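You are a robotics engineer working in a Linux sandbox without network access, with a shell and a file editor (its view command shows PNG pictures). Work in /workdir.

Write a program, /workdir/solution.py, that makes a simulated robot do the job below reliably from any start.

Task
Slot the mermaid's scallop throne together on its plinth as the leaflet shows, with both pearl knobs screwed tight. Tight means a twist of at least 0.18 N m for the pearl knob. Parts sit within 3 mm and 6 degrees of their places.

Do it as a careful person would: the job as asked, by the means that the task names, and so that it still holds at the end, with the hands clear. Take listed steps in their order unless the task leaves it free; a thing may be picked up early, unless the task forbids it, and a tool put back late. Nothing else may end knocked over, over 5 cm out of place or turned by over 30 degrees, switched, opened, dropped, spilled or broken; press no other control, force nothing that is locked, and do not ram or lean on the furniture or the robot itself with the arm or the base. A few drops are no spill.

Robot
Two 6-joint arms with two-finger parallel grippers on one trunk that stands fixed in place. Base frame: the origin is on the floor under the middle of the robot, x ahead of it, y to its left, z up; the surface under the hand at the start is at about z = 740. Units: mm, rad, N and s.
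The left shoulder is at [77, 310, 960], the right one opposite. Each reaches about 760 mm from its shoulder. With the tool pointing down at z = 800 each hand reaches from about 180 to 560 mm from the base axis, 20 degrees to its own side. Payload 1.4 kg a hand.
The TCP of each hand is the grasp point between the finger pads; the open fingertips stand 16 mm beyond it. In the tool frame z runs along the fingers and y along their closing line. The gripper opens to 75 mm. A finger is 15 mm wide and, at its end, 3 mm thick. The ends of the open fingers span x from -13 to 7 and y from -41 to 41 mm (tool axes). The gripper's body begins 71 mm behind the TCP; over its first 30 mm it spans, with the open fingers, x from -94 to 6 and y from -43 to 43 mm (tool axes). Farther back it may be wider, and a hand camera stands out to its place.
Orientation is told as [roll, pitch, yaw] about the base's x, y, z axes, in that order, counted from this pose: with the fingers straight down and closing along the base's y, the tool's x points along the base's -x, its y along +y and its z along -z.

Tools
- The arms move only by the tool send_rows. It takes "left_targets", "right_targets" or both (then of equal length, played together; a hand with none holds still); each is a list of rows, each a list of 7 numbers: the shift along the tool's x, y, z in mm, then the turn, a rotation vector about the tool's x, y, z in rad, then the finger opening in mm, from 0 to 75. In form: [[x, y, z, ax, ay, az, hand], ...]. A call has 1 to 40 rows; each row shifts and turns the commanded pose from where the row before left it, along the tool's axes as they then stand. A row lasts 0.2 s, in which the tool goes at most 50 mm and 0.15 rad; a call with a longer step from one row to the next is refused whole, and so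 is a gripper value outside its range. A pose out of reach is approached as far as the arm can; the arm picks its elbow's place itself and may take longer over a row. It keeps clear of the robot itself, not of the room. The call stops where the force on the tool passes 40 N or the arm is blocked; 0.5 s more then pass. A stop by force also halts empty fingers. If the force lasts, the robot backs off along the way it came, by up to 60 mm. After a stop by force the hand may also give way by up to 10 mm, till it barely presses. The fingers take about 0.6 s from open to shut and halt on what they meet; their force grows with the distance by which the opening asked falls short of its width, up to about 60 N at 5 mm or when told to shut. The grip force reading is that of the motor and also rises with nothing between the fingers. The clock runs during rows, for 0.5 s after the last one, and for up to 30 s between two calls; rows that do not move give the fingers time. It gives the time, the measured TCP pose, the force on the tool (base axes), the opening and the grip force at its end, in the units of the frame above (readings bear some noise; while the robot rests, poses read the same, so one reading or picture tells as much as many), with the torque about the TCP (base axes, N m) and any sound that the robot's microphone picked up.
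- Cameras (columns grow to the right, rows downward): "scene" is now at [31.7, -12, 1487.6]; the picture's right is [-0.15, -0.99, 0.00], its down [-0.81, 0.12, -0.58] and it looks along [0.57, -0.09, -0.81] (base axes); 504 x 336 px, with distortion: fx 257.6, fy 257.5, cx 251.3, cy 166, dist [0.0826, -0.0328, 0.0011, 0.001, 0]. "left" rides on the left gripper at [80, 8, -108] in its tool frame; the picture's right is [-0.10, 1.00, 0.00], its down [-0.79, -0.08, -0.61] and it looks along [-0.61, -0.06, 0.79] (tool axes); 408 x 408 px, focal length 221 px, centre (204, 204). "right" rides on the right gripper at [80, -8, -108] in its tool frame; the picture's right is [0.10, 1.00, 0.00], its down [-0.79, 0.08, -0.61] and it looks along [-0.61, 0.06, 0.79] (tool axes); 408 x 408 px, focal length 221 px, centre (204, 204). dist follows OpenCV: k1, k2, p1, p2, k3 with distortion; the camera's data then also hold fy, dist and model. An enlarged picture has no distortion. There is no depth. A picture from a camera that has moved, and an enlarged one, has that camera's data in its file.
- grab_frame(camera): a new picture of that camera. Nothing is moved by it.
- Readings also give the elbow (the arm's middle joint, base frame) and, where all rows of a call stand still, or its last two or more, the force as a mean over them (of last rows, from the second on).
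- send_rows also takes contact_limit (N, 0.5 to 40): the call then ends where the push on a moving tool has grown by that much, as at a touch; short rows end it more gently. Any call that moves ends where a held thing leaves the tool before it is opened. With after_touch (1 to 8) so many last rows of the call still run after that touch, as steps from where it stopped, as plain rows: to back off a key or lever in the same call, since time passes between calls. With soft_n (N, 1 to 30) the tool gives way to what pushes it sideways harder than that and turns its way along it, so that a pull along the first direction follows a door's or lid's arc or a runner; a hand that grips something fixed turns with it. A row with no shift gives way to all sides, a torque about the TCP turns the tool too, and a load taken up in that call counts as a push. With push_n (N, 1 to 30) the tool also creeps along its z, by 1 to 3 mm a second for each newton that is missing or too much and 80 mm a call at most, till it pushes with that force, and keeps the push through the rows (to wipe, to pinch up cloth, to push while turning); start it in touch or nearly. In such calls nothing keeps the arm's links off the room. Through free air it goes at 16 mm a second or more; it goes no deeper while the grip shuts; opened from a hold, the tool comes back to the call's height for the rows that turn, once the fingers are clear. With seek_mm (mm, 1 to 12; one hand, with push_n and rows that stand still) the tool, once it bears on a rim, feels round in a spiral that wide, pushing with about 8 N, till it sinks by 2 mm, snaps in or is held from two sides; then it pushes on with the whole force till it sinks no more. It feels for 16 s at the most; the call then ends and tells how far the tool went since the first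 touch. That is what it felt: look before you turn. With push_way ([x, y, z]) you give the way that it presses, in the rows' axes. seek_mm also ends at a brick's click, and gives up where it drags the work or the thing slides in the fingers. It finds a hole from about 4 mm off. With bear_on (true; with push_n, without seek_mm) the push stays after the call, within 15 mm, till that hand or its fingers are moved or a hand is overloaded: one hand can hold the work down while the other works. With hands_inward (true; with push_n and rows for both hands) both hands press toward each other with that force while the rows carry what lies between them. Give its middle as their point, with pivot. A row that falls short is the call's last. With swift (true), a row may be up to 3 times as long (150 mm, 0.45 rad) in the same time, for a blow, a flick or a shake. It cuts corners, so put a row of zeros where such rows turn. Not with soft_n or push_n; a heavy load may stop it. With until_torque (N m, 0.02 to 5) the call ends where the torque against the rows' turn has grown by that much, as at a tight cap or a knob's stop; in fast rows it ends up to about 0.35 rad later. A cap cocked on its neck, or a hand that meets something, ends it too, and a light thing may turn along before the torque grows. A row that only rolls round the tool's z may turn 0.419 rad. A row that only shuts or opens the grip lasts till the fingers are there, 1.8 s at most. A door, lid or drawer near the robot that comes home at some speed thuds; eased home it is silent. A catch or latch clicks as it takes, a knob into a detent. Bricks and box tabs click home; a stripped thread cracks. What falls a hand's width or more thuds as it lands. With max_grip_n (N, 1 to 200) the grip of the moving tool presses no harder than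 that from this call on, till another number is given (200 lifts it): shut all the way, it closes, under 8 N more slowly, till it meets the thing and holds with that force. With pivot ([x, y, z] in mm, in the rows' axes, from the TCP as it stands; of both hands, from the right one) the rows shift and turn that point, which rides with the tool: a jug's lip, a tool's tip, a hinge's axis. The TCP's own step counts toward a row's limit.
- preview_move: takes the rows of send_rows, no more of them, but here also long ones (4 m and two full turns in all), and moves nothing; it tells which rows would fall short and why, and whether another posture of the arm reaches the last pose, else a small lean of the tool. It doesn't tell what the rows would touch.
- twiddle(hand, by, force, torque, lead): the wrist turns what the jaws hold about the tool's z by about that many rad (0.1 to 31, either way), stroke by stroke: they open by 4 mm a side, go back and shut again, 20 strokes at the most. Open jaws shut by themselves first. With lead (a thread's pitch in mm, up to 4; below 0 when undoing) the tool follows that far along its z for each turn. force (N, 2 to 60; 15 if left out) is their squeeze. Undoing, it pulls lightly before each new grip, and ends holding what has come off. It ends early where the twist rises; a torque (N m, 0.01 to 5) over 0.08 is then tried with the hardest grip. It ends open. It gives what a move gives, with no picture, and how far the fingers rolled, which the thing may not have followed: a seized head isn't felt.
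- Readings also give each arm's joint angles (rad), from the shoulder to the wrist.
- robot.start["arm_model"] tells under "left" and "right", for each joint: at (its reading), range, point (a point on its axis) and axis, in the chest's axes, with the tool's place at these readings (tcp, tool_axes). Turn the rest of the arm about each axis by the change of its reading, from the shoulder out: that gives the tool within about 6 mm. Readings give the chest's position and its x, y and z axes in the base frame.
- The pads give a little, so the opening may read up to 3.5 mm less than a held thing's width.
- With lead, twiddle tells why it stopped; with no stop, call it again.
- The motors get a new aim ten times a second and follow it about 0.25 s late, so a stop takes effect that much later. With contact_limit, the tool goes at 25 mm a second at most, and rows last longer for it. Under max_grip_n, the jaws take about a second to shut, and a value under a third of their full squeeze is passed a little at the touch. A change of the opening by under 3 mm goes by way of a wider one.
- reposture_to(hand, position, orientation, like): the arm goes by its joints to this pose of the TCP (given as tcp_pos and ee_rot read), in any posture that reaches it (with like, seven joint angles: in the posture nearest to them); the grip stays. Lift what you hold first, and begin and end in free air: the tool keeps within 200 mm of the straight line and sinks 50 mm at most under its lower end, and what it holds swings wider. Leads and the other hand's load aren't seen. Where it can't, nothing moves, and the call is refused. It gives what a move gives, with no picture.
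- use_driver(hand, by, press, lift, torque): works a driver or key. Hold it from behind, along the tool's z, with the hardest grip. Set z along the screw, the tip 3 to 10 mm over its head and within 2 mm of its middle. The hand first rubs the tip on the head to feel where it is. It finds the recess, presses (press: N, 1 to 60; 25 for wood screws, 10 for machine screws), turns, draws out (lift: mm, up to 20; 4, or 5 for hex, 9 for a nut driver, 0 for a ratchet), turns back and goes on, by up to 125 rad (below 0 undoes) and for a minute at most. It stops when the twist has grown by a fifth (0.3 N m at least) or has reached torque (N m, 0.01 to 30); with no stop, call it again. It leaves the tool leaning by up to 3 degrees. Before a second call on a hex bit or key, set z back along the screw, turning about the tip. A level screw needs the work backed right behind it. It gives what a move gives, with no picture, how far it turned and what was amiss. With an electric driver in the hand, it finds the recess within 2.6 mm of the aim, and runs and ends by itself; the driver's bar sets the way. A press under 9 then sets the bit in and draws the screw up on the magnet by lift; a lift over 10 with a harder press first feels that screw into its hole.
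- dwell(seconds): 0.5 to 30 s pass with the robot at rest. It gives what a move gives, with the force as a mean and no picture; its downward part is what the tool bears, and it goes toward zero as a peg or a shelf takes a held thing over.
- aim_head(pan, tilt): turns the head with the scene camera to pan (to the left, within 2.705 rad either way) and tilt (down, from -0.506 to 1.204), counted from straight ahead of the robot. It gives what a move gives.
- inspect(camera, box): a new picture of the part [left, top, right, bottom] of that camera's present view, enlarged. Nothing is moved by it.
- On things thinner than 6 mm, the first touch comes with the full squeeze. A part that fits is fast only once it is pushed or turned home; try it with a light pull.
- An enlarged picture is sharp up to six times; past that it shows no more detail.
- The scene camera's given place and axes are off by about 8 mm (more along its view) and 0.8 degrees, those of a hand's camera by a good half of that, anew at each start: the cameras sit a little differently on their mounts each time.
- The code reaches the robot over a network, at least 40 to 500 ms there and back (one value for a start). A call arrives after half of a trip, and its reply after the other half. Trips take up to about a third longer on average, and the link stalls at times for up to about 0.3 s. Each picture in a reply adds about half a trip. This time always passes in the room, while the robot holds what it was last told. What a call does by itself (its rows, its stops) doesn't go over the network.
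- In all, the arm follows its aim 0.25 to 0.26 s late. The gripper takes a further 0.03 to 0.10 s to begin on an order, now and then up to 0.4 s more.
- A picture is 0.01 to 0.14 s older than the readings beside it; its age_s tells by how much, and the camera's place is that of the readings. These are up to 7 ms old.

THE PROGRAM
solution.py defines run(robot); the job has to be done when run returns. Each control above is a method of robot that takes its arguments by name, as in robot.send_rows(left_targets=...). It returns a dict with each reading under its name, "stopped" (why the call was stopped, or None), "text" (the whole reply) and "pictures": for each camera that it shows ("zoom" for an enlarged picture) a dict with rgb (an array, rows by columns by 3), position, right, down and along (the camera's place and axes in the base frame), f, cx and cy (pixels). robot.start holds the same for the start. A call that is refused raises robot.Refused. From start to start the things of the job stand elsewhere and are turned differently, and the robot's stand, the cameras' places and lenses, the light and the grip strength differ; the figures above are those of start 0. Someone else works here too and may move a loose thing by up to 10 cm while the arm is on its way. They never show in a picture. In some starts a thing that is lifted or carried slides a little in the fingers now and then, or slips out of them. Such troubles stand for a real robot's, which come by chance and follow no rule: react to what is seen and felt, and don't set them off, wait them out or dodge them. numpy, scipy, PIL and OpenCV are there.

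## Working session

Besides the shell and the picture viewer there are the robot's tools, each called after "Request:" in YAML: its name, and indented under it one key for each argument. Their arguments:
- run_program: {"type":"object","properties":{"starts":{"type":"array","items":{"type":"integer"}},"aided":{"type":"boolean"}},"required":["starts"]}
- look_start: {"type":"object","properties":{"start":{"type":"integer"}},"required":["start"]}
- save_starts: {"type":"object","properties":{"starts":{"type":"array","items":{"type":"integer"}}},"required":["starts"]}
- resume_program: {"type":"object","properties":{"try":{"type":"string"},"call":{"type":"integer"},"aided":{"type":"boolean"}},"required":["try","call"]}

Start 0 reads:
time_s: 0.0
left_tcp_pos: [268.5, 459.1, 991.9]
left_ee_rot: [0.016, 0.003, 0.0]
left_wrist_force: [-0.6, 0.1, 0.7]
left_moment: [0.01, 0.0, 0.0]
left_gripper_width: 75.0
left_gripper_force: 0.0
left_joint angles: [-0.553, 0.094, 0.0, 1.681, 1.361, 1.587, -0.553]
left_elbow: [99.3, 324.7, 1224.6]
right_tcp_pos: [314.8, -111.7, 992.3]
right_ee_rot: [-0.003, -0.004, 0.003]
right_wrist_force: [0.0, -0.2, 0.3]
right_moment: [0.01, 0.02, -0.03]
right_gripper_width: 75.0
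right_gripper_force: 0.1
right_joint angles: [0.565, 0.314, 0.0, 1.41, 1.415, 1.576, 0.56]
right_elbow: [146.4, -247.1, 1211.2]
chest position: [-0.0, 0.1, 959.9]
chest axes: [[1.0, -0.0002, 0.0], [0.0002, 1.0, 0.0], [0.0, 0.0, 1.0]]
head pan, tilt: [-0.154, 0.953]
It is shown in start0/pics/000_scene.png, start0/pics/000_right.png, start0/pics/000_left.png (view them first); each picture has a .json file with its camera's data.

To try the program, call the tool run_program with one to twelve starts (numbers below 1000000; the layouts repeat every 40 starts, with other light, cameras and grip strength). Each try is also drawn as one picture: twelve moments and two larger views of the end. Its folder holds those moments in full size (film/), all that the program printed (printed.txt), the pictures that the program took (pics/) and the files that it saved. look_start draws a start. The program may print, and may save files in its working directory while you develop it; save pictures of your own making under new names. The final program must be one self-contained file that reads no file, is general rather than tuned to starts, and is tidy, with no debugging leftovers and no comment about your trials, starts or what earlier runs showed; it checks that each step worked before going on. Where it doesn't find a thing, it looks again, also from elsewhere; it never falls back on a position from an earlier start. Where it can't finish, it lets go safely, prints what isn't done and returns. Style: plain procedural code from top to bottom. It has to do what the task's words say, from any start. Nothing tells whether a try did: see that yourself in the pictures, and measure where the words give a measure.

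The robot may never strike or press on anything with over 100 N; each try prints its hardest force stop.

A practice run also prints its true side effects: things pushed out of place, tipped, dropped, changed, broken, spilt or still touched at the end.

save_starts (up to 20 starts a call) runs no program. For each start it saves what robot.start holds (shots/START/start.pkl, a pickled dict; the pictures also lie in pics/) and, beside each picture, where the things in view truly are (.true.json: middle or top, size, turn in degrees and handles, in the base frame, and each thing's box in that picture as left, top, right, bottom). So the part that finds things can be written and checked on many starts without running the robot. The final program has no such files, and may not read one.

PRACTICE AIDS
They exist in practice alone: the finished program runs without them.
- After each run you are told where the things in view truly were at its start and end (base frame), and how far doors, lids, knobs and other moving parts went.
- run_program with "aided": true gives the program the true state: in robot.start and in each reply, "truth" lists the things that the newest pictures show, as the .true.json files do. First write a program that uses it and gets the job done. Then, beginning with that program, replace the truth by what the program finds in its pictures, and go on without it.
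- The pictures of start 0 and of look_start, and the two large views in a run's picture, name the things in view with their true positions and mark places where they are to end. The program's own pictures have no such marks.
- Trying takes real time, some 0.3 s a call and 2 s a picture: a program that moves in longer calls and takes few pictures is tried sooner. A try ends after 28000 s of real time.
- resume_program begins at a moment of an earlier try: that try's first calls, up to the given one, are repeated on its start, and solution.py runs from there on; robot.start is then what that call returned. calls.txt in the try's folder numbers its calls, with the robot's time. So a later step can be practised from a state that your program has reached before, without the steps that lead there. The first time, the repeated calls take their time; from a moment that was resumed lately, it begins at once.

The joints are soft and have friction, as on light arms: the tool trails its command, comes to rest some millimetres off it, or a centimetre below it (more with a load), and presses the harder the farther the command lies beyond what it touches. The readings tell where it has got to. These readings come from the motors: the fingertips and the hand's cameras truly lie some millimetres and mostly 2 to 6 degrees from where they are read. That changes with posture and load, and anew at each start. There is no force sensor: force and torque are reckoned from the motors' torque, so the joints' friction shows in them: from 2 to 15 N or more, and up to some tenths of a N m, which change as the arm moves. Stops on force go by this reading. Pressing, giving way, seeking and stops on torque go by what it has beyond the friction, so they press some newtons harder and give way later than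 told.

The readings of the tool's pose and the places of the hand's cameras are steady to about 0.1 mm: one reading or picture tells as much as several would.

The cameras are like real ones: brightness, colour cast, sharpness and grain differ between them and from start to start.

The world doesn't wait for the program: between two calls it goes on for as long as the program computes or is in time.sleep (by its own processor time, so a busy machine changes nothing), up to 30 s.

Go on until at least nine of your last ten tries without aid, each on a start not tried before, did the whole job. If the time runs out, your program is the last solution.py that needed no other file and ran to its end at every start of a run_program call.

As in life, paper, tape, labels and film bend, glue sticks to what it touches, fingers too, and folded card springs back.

```bash
cd /workdir; ls -laR . | head -50; cat start0/pics/*.json; nproc; free -g; python3 -V
```

```text
.:
total 16
drwxr-xr-x  4 agent agent 4096 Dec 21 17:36 .
drwxr-xr-x 22 root  root  4096 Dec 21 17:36 ..
drwxr-xr-x  2 agent agent 4096 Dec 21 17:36 pics
drwxr-xr-x  3 agent agent 4096 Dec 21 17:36 start0

./pics:
total 8
drwxr-xr-x 2 agent agent 4096 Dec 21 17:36 .
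drwxr-xr-x 4 agent agent 4096 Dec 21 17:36 ..

./start0:
total 12
drwxr-xr-x 3 agent agent 4096 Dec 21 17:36 .
drwxr-xr-x 4 agent agent 4096 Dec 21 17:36 ..
drwxr-xr-x 2 agent agent 4096 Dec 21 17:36 pics

./start0/pics:
total 732
drwxr-xr-x 2 agent agent   4096 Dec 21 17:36 .
drwxr-xr-x 3 agent agent   4096 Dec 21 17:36 ..
-rw-r--r-- 1 agent agent    196 Jan  1  1970 000_left.json
-rw-r--r-- 1 agent agent 249391 Jan  1  1970 000_left.png
-rw-r--r-- 1 agent agent    196 Jan  1  1970 000_right.json
-rw-r--r-- 1 agent agent 241172 Jan  1  1970 000_right.png
-rw-r--r-- 1 agent agent    270 Jan  1  1970 000_scene.json
-rw-r--r-- 1 agent agent 235251 Jan  1  1970 000_scene.png
{"position": [188.9, 465.9, 1100.0], "right": [0.0977, 0.995, 0.0172], "down": [0.7892, -0.0879, 0.6078], "along": [0.6063, -0.0458, -0.7939], "f": 221.2, "cx": 204.0, "cy": 204.0, "age_s": 0.027}{"position": [235.4, -118.7, 1099.7], "right": [-0.102, 0.9947, -0.0031], "down": [0.7843, 0.0823, 0.6149], "along": [0.612, 0.0603, -0.7886], "f": 221.2, "cx": 204.0, "cy": 204.0, "age_s": 0.022}{"position": [31.7, -12.0, 1487.6], "right": [-0.1525, -0.9883, 0.0], "down": [-0.8051, 0.1242, -0.58], "along": [0.5732, -0.0884, -0.8146], "f": 257.6, "cx": 251.3, "cy": 166.0, "fy": 257.5, "dist": [0.0826, -0.0328, 0.0011, 0.001, 0], "model": "radial", "age_s": 0.02}2
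               total        used        free      shared  buff/cache   available
Mem:               3           0           3           0           0           3
Swap:              0           0           0
Python 3.13.15
```

View /workdir/start0/pics/000_scene.png

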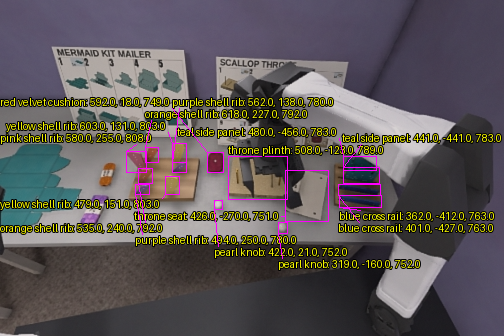

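View /workdir/start0/pics/000_right.png

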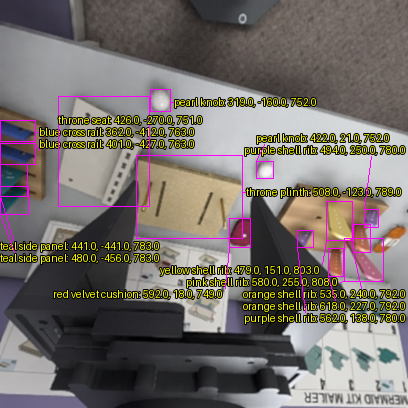

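View /workdir/start0/pics/000_left.png

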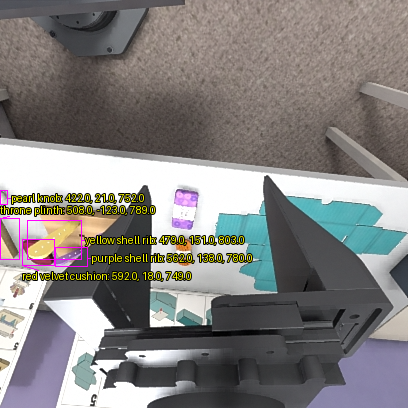

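Request:
save_starts:
  starts: [0,1,2,3,4,5,6,7,8,9,10,11,12,13,14,15,16,17,18,19]

```text
shots/0: start.pkl, pics/000_scene.true.json, pics/000_right.true.json, pics/000_left.true.json
shots/1: start.pkl, pics/000_scene.true.json, pics/000_right.true.json, pics/000_left.true.json
shots/2: start.pkl, pics/000_scene.true.json, pics/000_right.true.json, pics/000_left.true.json
shots/3: start.pkl, pics/000_scene.true.json, pics/000_right.true.json, pics/000_left.true.json
shots/4: start.pkl, pics/000_scene.true.json, pics/000_right.true.json, pics/000_left.true.json
shots/5: start.pkl, pics/000_scene.true.json, pics/000_right.true.json, pics/000_left.true.json
shots/6: start.pkl, pics/000_scene.true.json, pics/000_right.true.json, pics/000_left.true.json
shots/7: start.pkl, pics/000_scene.true.json, pics/000_right.true.json, pics/000_left.true.json
shots/8: start.pkl, pics/000_scene.true.json, pics/000_right.true.json, pics/000_left.true.json
shots/9: start.pkl, pics/000_scene.true.json, pics/000_right.true.json, pics/000_left.true.json
shots/10: start.pkl, pics/000_scene.true.json, pics/000_right.true.json, pics/000_left.true.json
shots/11: start.pkl, pics/000_scene.true.json, pics/000_right.true.json, pics/000_left.true.json
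shots/12: start.pkl, pics/000_scene.true.json, pics/000_right.true.json, pics/000_left.true.json
shots/13: start.pkl, pics/000_scene.true.json, pics/000_right.true.json, pics/000_left.true.json
shots/14: start.pkl, pics/000_scene.true.json, pics/000_right.true.json, pics/000_left.true.json
shots/15: start.pkl, pics/000_scene.true.json, pics/000_right.true.json, pics/000_left.true.json
shots/16: start.pkl, pics/000_scene.true.json, pics/000_right.true.json, pics/000_left.true.json
shots/17: start.pkl, pics/000_scene.true.json, pics/000_right.true.json, pics/000_left.true.json
shots/18: start.pkl, pics/000_scene.true.json, pics/000_right.true.json, pics/000_left.true.json
shots/19: start.pkl, pics/000_scene.true.json, pics/000_right.true.json, pics/000_left.true.json
```

Request:
look_start:
  start: 1

```text
time_s: 0.0
left_tcp_pos: [249.7, 479.7, 1013.6]
left_ee_rot: [0.016, -0.002, 0.003]
left_wrist_force: [-0.3, 0.7, 0.0]
left_moment: [0.01, -0.02, 0.03]
left_gripper_width: 75.2
left_gripper_force: 0.0
left_joint angles: [-0.649, 0.084, 0.0, 1.606, 1.442, 1.583, -0.646]
left_elbow: [91.9, 325.7, 1221.7]
right_tcp_pos: [261.7, -80.7, 992.1]
right_ee_rot: [0.002, -0.005, 0.0]
right_wrist_force: [-0.5, 0.6, -0.6]
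right_moment: [-0.02, -0.01, -0.03]
right_gripper_width: 74.8
right_gripper_force: 0.0
right_joint angles: [0.73, 0.215, 0.0, 1.536, 1.384, 1.573, 0.73]
right_elbow: [115.1, -248.2, 1217.9]
chest position: [0.0, 0.1, 960.1]
chest axes: [[1.0, 0.0, 0.0], [0.0, 1.0, 0.0], [0.0, 0.0, 1.0]]
head pan, tilt: [-0.154, 1.054]
pictures: runs/002_start1/pics/000_scene.png, runs/002_start1/pics/000_right.png, runs/002_start1/pics/000_left.png
```

```bash
cd /workdir; cat shots/0/pics/000_scene.true.json; echo; python3 -c "
import pickle
d=pickle.load(open('shots/0/start.pkl','rb'))
for k,v in d.items():
    if k=='pictures': print({a:{c:(e.shape if hasattr(e,'shape') else e) for c,e in b.items()} for a,b in v.items()})
    else: print(k,':',v)
"; pip list 2>/dev/null
```

```text
{"time_s": 0.0, "things": [{"name": "throne plinth", "centre": [508.0, -123.0, 789.0], "size": [190.0, 150.0, 97.0], "yaw": -102.0, "tilt": 0, "foot_top_z": [740.0, 837.0], "box": [228, 156, 287, 199]}, {"name": "teal side panel", "centre": [441.0, -441.0, 783.0], "size": [90.0, 6.0, 70.0], "yaw": -110.0, "tilt": 0, "foot_top_z": [748.0, 818.0], "box": [343, 167, 379, 183]}, {"name": "blue cross rail", "centre": [362.0, -412.0, 763.0], "size": [116.0, 6.0, 30.0], "yaw": -110.0, "tilt": 0, "foot_top_z": [748.0, 778.0], "box": [339, 195, 381, 207]}, {"name": "teal side panel", "centre": [480.0, -456.0, 783.0], "size": [90.0, 6.0, 70.0], "yaw": -110.0, "tilt": 0, "foot_top_z": [748.0, 818.0], "box": [343, 156, 376, 170]}, {"name": "blue cross rail", "centre": [401.0, -427.0, 763.0], "size": [116.0, 6.0, 30.0], "yaw": -110.0, "tilt": 0, "foot_top_z": [748.0, 778.0], "box": [338, 184, 380, 195]}, {"name": "throne seat", "centre": [426.0, -270.0, 751.0], "size": [170.0, 110.0, 23.0], "yaw": -26.0, "tilt": 0, "foot_top_z":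 [740.0, 763.0], "box": [285, 170, 328, 221]}, {"name": "pink shell rib", "centre": [580.0, 255.0, 808.0], "size": [41.0, 6.0, 124.0], "yaw": -99.0, "tilt": 0, "foot_top_z": [746.0, 869.0], "box": [126, 151, 146, 172]}, {"name": "yellow shell rib", "centre": [603.0, 131.0, 803.0], "size": [51.0, 6.0, 115.0], "yaw": -99.0, "tilt": 2, "foot_top_z": [744.0, 861.0], "box": [172, 143, 186, 162]}, {"name": "yellow shell rib", "centre": [479.0, 151.0, 803.0], "size": [51.0, 6.0, 115.0], "yaw": -99.0, "tilt": 2, "foot_top_z": [744.0, 861.0], "box": [165, 176, 179, 194]}, {"name": "orange shell rib", "centre": [535.0, 240.0, 792.0], "size": [59.0, 6.0, 94.0], "yaw": -99.0, "tilt": 2, "foot_top_z": [744.0, 840.0], "box": [138, 168, 152, 183]}, {"name": "orange shell rib", "centre": [618.0, 227.0, 792.0], "size": [59.0, 6.0, 94.0], "yaw": -99.0, "tilt": 2, "foot_top_z": [744.0, 840.0], "box": [145, 147, 158, 162]}, {"name": "purple shell rib", "centre": [562.0, 138.0, 780.0], "size": [54.0, 6.0, 68.0], "yaw": -99.0, "tilt": 2, "foot_top_z": [744.0, 815.0], "box": [172, 162, 186, 172]}, {"name": "purple shell rib", "centre": [494.0, 250.0, 780.0], "size": [54.0, 6.0, 68.0], "yaw": -99.0, "tilt": 2, "foot_top_z": [744.0, 815.0], "box": [135, 184, 149, 194]}, {"name": "red velvet cushion", "centre": [592.0, 18.0, 749.0], "size": [84.0, 54.0, 18.0], "yaw": -7.0, "tilt": 0, "foot_top_z": [740.0, 758.0], "box": [207, 152, 223, 172]}, {"name": "pearl knob", "centre": [422.0, 21.0, 752.0], "size": [27.0, 27.0, 24.0], "yaw": 107.0, "tilt": 0, "foot_top_z": [740.0, 764.0], "box": [214, 200, 222, 209]}, {"name": "pearl knob", "centre": [319.0, -160.0, 752.0], "size": [27.0, 27.0, 24.0], "yaw": 179.0, "tilt": 0, "foot_top_z": [740.0, 764.0], "box": [278, 222, 287, 233]}]}
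stopped : None
text : time_s: 0.0
left_tcp_pos: [268.5, 459.1, 991.9]
left_ee_rot: [0.016, 0.003, 0.0]
left_wrist_force: [-0.6, 0.1, 0.7]
left_moment: [0.01, 0.0, 0.0]
left_gripper_width: 75.0
left_gripper_force: 0.0
left_joint angles: [-0.553, 0.094, 0.0, 1.681, 1.361, 1.587, -0.553]
left_elbow: [99.3, 324.7, 1224.6]
right_tcp_pos: [314.8, -111.7, 992.3]
right_ee_rot: [-0.003, -0.004, 0.003]
right_wrist_force: [0.0, -0.2, 0.3]
right_moment: [0.01, 0.02, -0.03]
right_gripper_width: 75.0
right_gripper_force: 0.1
right_joint angles: [0.565, 0.314, 0.0, 1.41, 1.415, 1.576, 0.56]
right_elbow: [146.4, -247.1, 1211.2]
chest position: [-0.0, 0.1, 959.9]
chest axes: [[1.0, -0.0002, 0.0], [0.0002, 1.0, 0.0], [0.0, 0.0, 1.0]]
head pan, tilt: [-0.154, 0.953]
time_s : 0.0
left_tcp_pos : [268.5, 459.1, 991.9]
left_ee_rot : [0.016, 0.003, 0.0]
left_wrist_force : [-0.6, 0.1, 0.7]
left_moment : [0.01, 0.0, 0.0]
left_gripper_width : 75.0
left_gripper_force : 0.0
left_joint angles : [-0.553, 0.094, 0.0, 1.681, 1.361, 1.587, -0.553]
left_elbow : [99.3, 324.7, 1224.6]
right_tcp_pos : [314.8, -111.7, 992.3]
right_ee_rot : [-0.003, -0.004, 0.003]
right_wrist_force : [0.0, -0.2, 0.3]
right_moment : [0.01, 0.02, -0.03]
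right_gripper_width : 75.0
right_gripper_force : 0.1
right_joint angles : [0.565, 0.314, 0.0, 1.41, 1.415, 1.576, 0.56]
right_elbow : [146.4, -247.1, 1211.2]
chest position : [-0.0, 0.1, 959.9]
chest axes : [[1.0, -0.0002, 0.0], [0.0002, 1.0, 0.0], [0.0, 0.0, 1.0]]
head pan, tilt : [-0.154, 0.953]
{'scene': {'position': (3,), 'right': (3,), 'down': (3,), 'along': (3,), 'f': 257.6, 'cx': 251.3, 'cy': 166.0, 'fy': 257.5, 'dist': (5,), 'model': 'radial', 'age_s': 0.02, 'rgb': (336, 504, 3)}, 'right': {'position': (3,), 'right': (3,), 'down': (3,), 'along': (3,), 'f': 221.2, 'cx': 204.0, 'cy': 204.0, 'age_s': 0.022, 'rgb': (408, 408, 3)}, 'left': {'position': (3,), 'right': (3,), 'down': (3,), 'along': (3,), 'f': 221.2, 'cx': 204.0, 'cy': 204.0, 'age_s': 0.027, 'rgb': (408, 408, 3)}}
arm_model : {'left': {'at': [-0.55344, 0.0939, 0.0, 1.68075, 1.36136, 1.58685, -0.55379], 'range': [[-2.58309, 3.01942], [-1.53589, 2.05949], [0.0, 0.0], [0.03491, 3.05433], [-1.53589, 1.53589], [0.03491, 3.10669], [-2.05949, 2.05949]], 'point': [[60.0, 300.0, -40.9], [77.0, 310.5, 0.0], [77.0, 310.5, 0.0], [98.1, 323.5, 262.8], [312.5, 456.0, 272.0], [346.5, 477.0, 198.2], [312.7, 456.8, 162.7]], 'axis': [[0.0, 0.0, -1.0], [-0.5256, 0.8507, 0.0], [0.0, 0.0, 0.0], [-0.5256, 0.8507, 0.0], [-0.5256, 0.8507, 0.0], [0.8507, 0.5256, 0.0056], [0.0037, -0.0166, 0.9999]], 'slides': [False, False, False, False, False, False, False], 'tcp': [268.3, 459.0, 31.9], 'tool_axes': [[-1.0, 0.0003, 0.0037], [0.0004, 0.9999, 0.0166], [-0.0037, 0.0166, -0.9999]]}, 'right': {'at': [0.56496, 0.31486, 0.0, 1.41058, 1.41529, 1.57568, 0.56077], 'range': [[-2.58309, 3.01942], [-1.53589, 2.05949], [0.0, 0.0], [0.03491, 3.05433], [-1.53589, 1.53589], [0.03491, 3.10669], [-2.05949, 2.05949]], 'point': [[60.0, -300.0, -40.9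], [76.9, -289.3, 0.0], [76.9, -289.3, 0.0], [145.9, -245.5, 251.0], [358.2, -111.0, 272.6], [391.6, -89.8, 198.6], [358.4, -111.1, 163.3]], 'axis': [[0.0, 0.0, 1.0], [-0.5354, 0.8446, 0.0], [0.0, 0.0, 0.0], [-0.5354, 0.8446, 0.0], [-0.5354, 0.8446, 0.0], [-0.8446, -0.5354, -0.0009], [0.0034, -0.0037, -1.0]], 'slides': [False, False, False, False, False, False, False], 'tcp': [314.8, -111.7, 32.1], 'tool_axes': [[-1.0, -0.0042, -0.0034], [-0.0042, 1.0, -0.0037], [0.0034, -0.0037, -1.0]]}}
```

View /workdir/runs/002_start1/pics/000_scene.png

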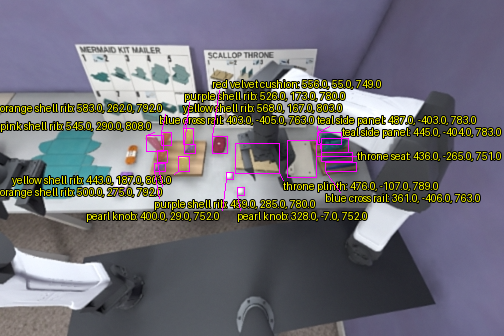

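```bash
cd /workdir; cat > solution.py <<'EOF'
import numpy as np
from PIL import Image
def run(robot):
    import os,sys
    print(os.getcwd(), sys.version, os.listdir('.'))
    r=robot.send_rows(right_targets=[[8,-40,-5,0,0,0,75]]*10)
    print(r['text'])
    print(r.keys(), r['pictures'].keys())
    r=robot.aim_head(pan=-0.2,tilt=0.8)
    print(r['text'])
    r=robot.grab_frame(camera='scene')
    print(r['text'])
    for box in ([200,70,350,170],[200,80,284,136],[270,80,354,136],[200,120,284,176],[270,120,354,176],[215,170,299,240],[270,180,354,260],[320,170,404,260],[110,150,215,240],[190,170,250,250]):
        r=robot.inspect(camera='scene',box=box)
        print(r['text'], {k:(v if k!='rgb' else v.shape) for k,v in r['pictures']['zoom'].items()})
EOF
```

```text
(no output)
```

Request:
run_program:
  starts: [0]
  aided: true

```text
start 0: the program ran to its end; ended at 5 s after 13 calls; force stops 0; side effects: none; picture: runs/003_start0/film.png
truly, at the start (base frame, mm): throne plinth middle [508.0, -123.0, 789.0], turned -102.0 degrees; teal side panel middle [441.0, -441.0, 783.0], turned -110.0 degrees; blue cross rail middle [362.0, -412.0, 763.0], turned -110.0 degrees; teal side panel middle [480.0, -456.0, 783.0], turned -110.0 degrees; blue cross rail middle [401.0, -427.0, 763.0], turned -110.0 degrees; throne seat middle [426.0, -270.0, 751.0], turned -26.0 degrees; pink shell rib middle [580.0, 255.0, 808.0], turned -99.0 degrees; yellow shell rib middle [603.0, 131.0, 803.0], turned -99.0 degrees; yellow shell rib middle [479.0, 151.0, 803.0], turned -99.0 degrees; orange shell rib middle [535.0, 240.0, 792.0], turned -99.0 degrees; orange shell rib middle [618.0, 227.0, 792.0], turned -99.0 degrees; purple shell rib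 middle [562.0, 138.0, 780.0], turned -99.0 degrees; purple shell rib middle [494.0, 250.0, 780.0], turned -99.0 degrees; red velvet cushion middle [592.0, 18.0, 749.0], turned -7.0 degrees; pearl knob middle [422.0, 21.0, 752.0], turned 107.0 degrees; pearl knob middle [319.0, -160.0, 752.0], turned 179.0 degrees
truly, at the end (base frame, mm): throne plinth middle [508.0, -123.0, 789.0], turned -102.0 degrees; teal side panel middle [441.0, -441.0, 783.0], turned -110.0 degrees; blue cross rail middle [362.0, -412.0, 763.0], turned -110.0 degrees; teal side panel middle [480.0, -456.0, 783.0], turned -110.0 degrees; blue cross rail middle [401.0, -427.0, 763.0], turned -110.0 degrees; throne seat middle [426.0, -270.0, 751.0], turned -26.0 degrees; pink shell rib middle [580.0, 255.0, 808.0], turned -99.0 degrees; yellow shell rib middle [603.0, 131.0, 803.0], turned -99.0 degrees; yellow shell rib middle [479.0, 151.0, 803.0], turned -99.0 degrees; orange shell rib middle [535.0, 240.0, 792.0], turned -99.0 degrees; orange shell rib middle [618.0, 227.0, 792.0], turned -99.0 degrees; purple shell rib middle [562.0, 138.0, 780.0], turned -99.0 degrees; purple shell rib middle [494.0, 250.0, 780.0], turned -99.0 degrees; red velvet cushion middle [592.0, 18.0, 749.0], turned -7.0 degrees; pearl knob middle [422.0, 21.0, 752.0], turned 107.0 degrees; pearl knob middle [319.0, -160.0, 752.0], turned 179.0 degrees
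), 'f': 1541.8, 'cx': 307.3, 'cy': 510.9, 'age_s': 0.044, 'rgb': (332, 504, 3)}
5.96 times; it has an f, cx and cy of its own {'position': array([  40.3,  -17.4, 1500.4]), 'right': array([-0.1981, -0.9802,  0.    ]), 'down': array([-0.7022,  0.1419, -0.6977]), 'along': array([ 0.6839, -0.1382, -0.7163]), 'f': 1535.2, 'cx': -105.0, 'cy': 508.2, 'age_s': 0.04, 'rgb': (332, 504, 3)}
5.93 times; it has an f, cx and cy of its own {'position': array([  40.3,  -17.4, 1500.4]), 'right': array([-0.1981, -0.9802,  0.    ]), 'down': array([-0.7022,  0.1419, -0.6977]), 'along': array([ 0.6839, -0.1382, -0.7163]), 'f': 1528.6, 'cx': 306.6, 'cy': 272.4, 'age_s': 0.036, 'rgb': (332, 504, 3)}
5.93 times; it has an f, cx and cy of its own {'position': array([  40.3,  -17.4, 1500.4]), 'right': array([-0.1981, -0.9802,  0.    ]), 'down': array([-0.7022,  0.1419, -0.6977]), 'along': array([ 0.6839, -0.1382, -0.7163]), 'f': 1528.6, 'cx': -104.0, 'cy': 272.4, 'age_s': 0.042, 'rgb': (332, 504, 3)}
4.77 times; it has an f, cx and cy of its own {'position': array([  40.3,  -17.4, 1500.4]), 'right': array([-0.1981, -0.9802,  0.    ]), 'down': array([-0.7022,  0.1419, -0.6977]), 'along': array([ 0.6839, -0.1382, -0.7163]), 'f': 1229.9, 'cx': 225.0, 'cy': -19.2, 'age_s': 0.039, 'rgb': (332, 504, 3)}
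4.20 times; it has an f, cx and cy of its own {'position': array([  40.3,  -17.4, 1500.4]), 'right': array([-0.1981, -0.9802,  0.    ]), 'down': array([-0.7022,  0.1419, -0.6977]), 'along': array([ 0.6839, -0.1382, -0.7163]), 'f': 1080.8, 'cx': 0.5, 'cy': -58.1, 'age_s': 0.022, 'rgb': (332, 504, 3)}
3.74 times; it has an f, cx and cy of its own {'position': array([  40.3,  -17.4, 1500.4]), 'right': array([-0.1981, -0.9802,  0.    ]), 'down': array([-0.7022,  0.1419, -0.6977]), 'along': array([ 0.6839, -0.1382, -0.7163]), 'f': 964.0, 'cx': -153.1, 'cy': -14.5, 'age_s': 0.018, 'rgb': (332, 504, 3)}
3.71 times; it has an f, cx and cy of its own {'position': array([  40.3,  -17.4, 1500.4]), 'right': array([-0.1981, -0.9802,  0.    ]), 'down': array([-0.7022,  0.1419, -0.6977]), 'along': array([ 0.6839, -0.1382, -0.7163]), 'f': 956.2, 'cx': 575.9, 'cy': 59.2, 'age_s': 0.014, 'rgb': (332, 504, 3)}
4.19 times; it has an f, cx and cy of its own {'position': array([  40.3,  -17.4, 1500.4]), 'right': array([-0.1981, -0.9802,  0.    ]), 'down': array([-0.7022,  0.1419, -0.6977]), 'along': array([ 0.6839, -0.1382, -0.7163]), 'f': 1078.7, 'cx': 382.3, 'cy': -16.8, 'age_s': 0.02, 'rgb': (332, 504, 3)}
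```

```bash
cd /workdir; ls -R runs/003_start0; head -c 3000 runs/003_start0/printed.txt; cat runs/003_start0/calls.txt
```

```text
runs/003_start0:
calls.txt
film
film.png
pics
printed.txt
solution.py

runs/003_start0/film:
00_0s.png
01_0s.png
02_0s.png
03_4s.png
04_4s.png
05_4s.png
06_4s.png
07_4s.png
08_4s.png
09_5s.png
10_5s.png
11_5s.png

runs/003_start0/pics:
000_left.json
000_left.png
000_right.json
000_right.png
000_scene.json
000_scene.png
003_scene.json
003_scene.png
004_zoom.json
004_zoom.png
005_zoom.json
005_zoom.png
006_zoom.json
006_zoom.png
007_zoom.json
007_zoom.png
008_zoom.json
008_zoom.png
009_zoom.json
009_zoom.png
010_zoom.json
010_zoom.png
011_zoom.json
011_zoom.png
012_zoom.json
012_zoom.png
013_zoom.json
013_zoom.png
/workdir/runs/003_start0 3.13.15 (main, Aug  5 2026, 12:25:43) [GCC 15.3.0] ['.link', 'solution.py', 'printed.txt', 'pics']
time_s: 2.6
left_tcp_pos: [268.5, 459.1, 991.9]
left_ee_rot: [0.018, 0.003, 0.0]
left_wrist_force: [0.1, 0.4, 0.7]
left_moment: [0.04, 0.01, 0.02]
left_gripper_width: 75.0
left_gripper_force: 0.1
left_joint angles: [-0.553, 0.094, 0.0, 1.681, 1.361, 1.587, -0.553]
left_elbow: [99.3, 324.7, 1224.6]
right_tcp_pos: [243.8, -473.5, 1035.3]
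right_ee_rot: [-0.016, -0.003, 0.002]
right_wrist_force: [-0.7, 1.0, -1.5]
right_moment: [-0.06, 0.04, -0.01]
right_gripper_width: 75.0
right_gripper_force: 0.0
right_joint angles: [-0.644, 0.065, 0.0, 1.538, 1.527, 1.581, -0.646]
right_elbow: [90.8, -323.0, 1223.2]
right hand out of reach, approached as far as the arm can: row 10 (row 10: joint 4 at its end (1 is at the shoulder); short by 41.0 mm and 0.0 rad)
right joints allow a turn about the tool's z of: [2.967, -1.396]
chest position: [-0.0, 0.1, 959.9]
chest axes: [[1.0, 0.0, 0.0], [0.0, 1.0, 0.0], [0.0, 0.0, 1.0]]
head pan, tilt: [-0.154, 0.953]
dict_keys(['stopped', 'text', 'time_s', 'left_tcp_pos', 'left_ee_rot', 'left_wrist_force', 'left_moment', 'left_gripper_width', 'left_gripper_force', 'left_joint angles', 'left_elbow', 'right_tcp_pos', 'right_ee_rot', 'right_wrist_force', 'right_moment', 'right_gripper_width', 'right_gripper_force', 'right_joint angles', 'right_elbow', 'right hand out of reach, approached as far as the arm can', "right joints allow a turn about the tool's z of", 'chest position', 'chest axes', 'head pan, tilt', 'truth', 'pictures']) dict_keys([])
time_s: 3.8
left_tcp_pos: [268.4, 459.1, 991.9]
left_ee_rot: [0.018, 0.003, 0.0]
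left_wrist_force: [0.0, 0.1, -0.5]
left_moment: [0.01, 0.0, 0.01]
left_gripper_width: 75.0
left_gripper_force: 0.1
left_joint angles: [-0.553, 0.094, 0.0, 1.681, 1.361, 1.587, -0.553]
left_elbow: [98.9, 321.2, 1221.9]
right_tcp_pos: [243.8, -473.5, 1035.3]
right_ee_rot: [-0.016, -0.003, 0.002]
right_wrist_force: [-1.1, 0.9, -0.7]
right_moment: [-0.07, -0.01, -0.04]
right_gripper_width: 75.0
right_gripper_force: 0.0
right_joint angles: [-0.644, 0.065, 0.0, 1.538, 1.527, 1.583, -0.646]
right_elbow: [90.8, -323.0, 1223.2]
chest position: [-0.0, 0.1, 959.9]
chest axes: [[1.0, 0.0, 0.0], [0.0, 1.0, 0.0], [0.0, 0.0, 1.0]]
head pan, tilt: [-0.199, 0.799]
taken
3.35 times; it has an f, cx and cy of its own {'position': array([  40.3,  -17.4, 1500.4]), 'right': array([-0.198 , -0.9802,  0.    ]), 'down': array([-0.7022,  0.1419, -0.6977]), 'along': array([ 0.6839, -0.1382, -0.7164]), 'f': 862.9, 'cx': 174.3, 'cy': 318.2, 'age_s': 0.038, 'rgb': (332, 504, 3)}
5.99 times; it has an f, cx and cy of its own {'position': array([  40.3,  -17.4, 1500.4]), 'right': array([-0.1981, -0.9802,  0.    ]), 'down': array([-0.7022,  0.1419, -0.6977]), 'along': array([ 0.6839, -0.1382, -0.7164]), 'f': 1541.8, 'cx': 307.3, 'cy': 510.9, 'age_s': 0.044, 'rgb': (332, 504, 3)}
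5.96 times; it has an f, cx and cy of its o1 2.6 s send_rows
2 3.8 s aim_head
3 3.9 s grab_frame
4 4.0 s inspect
5 4.2 s inspect
6 4.3 s inspect
7 4.4 s inspect
8 4.6 s inspect
9 4.7 s inspect
10 4.8 s inspect
11 5.0 s inspect
12 5.1 s inspect
13 5.2 s inspect
```

View /workdir/runs/003_start0/film.png

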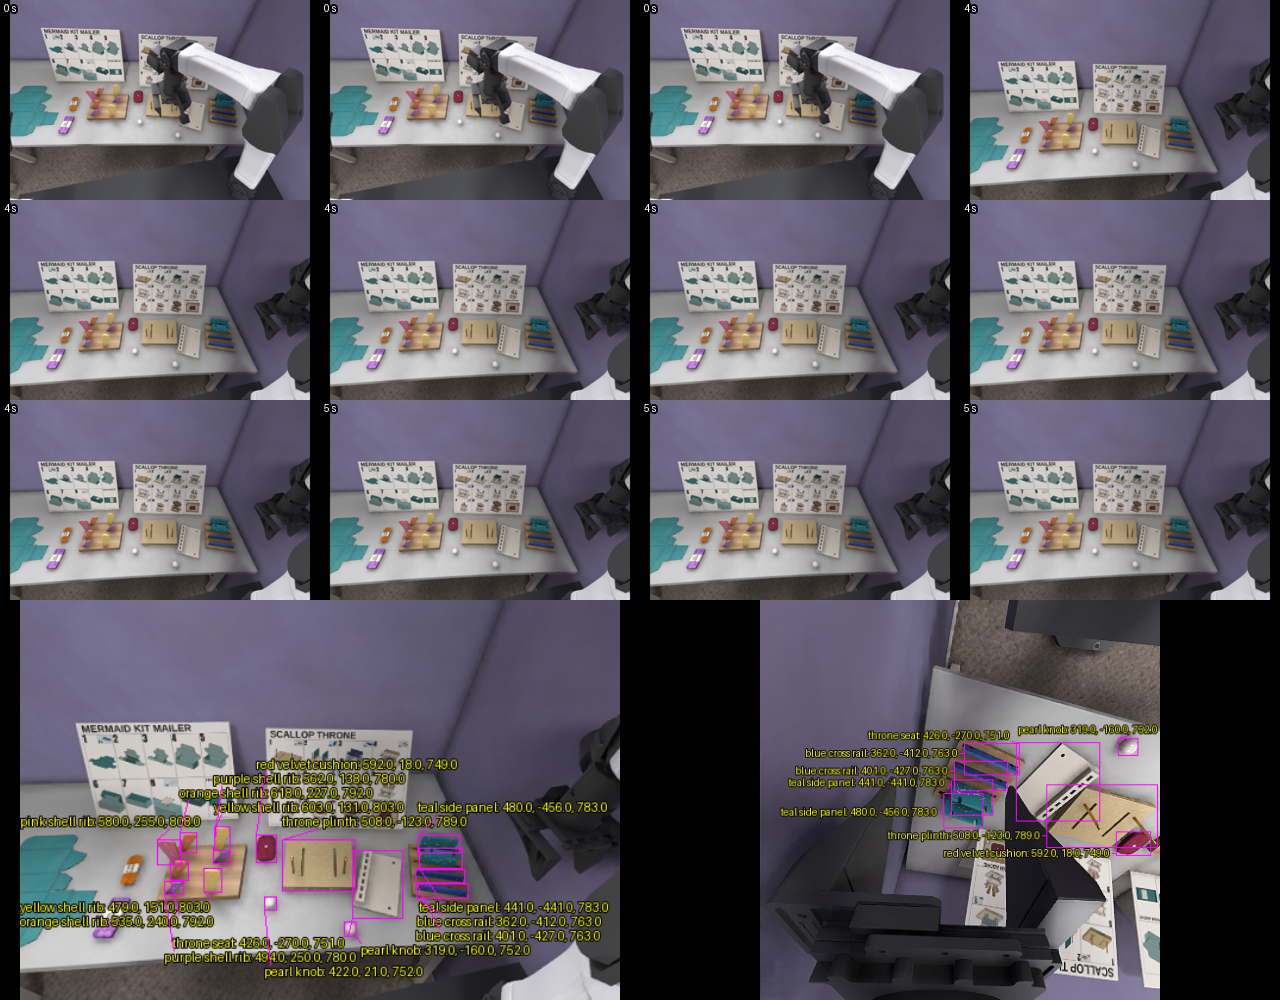

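```bash
cd /workdir; mkdir -p v; cat > mont.py <<'EOF'
import sys
from PIL import Image, ImageDraw
def mont(files,out,cols=2,scale=1.0):
    ims=[Image.open(f).convert('RGB') for f in files]
    ims=[im.resize((int(im.width*scale),int(im.height*scale)),Image.LANCZOS) for im in ims]
    w=max(i.width for i in ims);h=max(i.height for i in ims)
    rows=(len(ims)+cols-1)//cols
    M=Image.new('RGB',(w*cols,h*rows))
    for k,im in enumerate(ims):
        ImageDraw.Draw(im).text((3,3),files[k].split('/')[-1],fill=(255,255,0))
        M.paste(im,((k%cols)*w,(k//cols)*h))
    M.save(out)
if __name__=='__main__':
    mont(sys.argv[4:],sys.argv[1],int(sys.argv[2]),float(sys.argv[3]))
EOF
P=runs/003_start0/pics; python3 mont.py v/a.png 2 1.6 $P/005_zoom.png $P/006_zoom.png $P/007_zoom.png $P/008_zoom.png;  python3 mont.py v/b.png 2 1.6 $P/009_zoom.png $P/010_zoom.png $P/011_zoom.png $P/012_zoom.png
```

```text
(no output)
```

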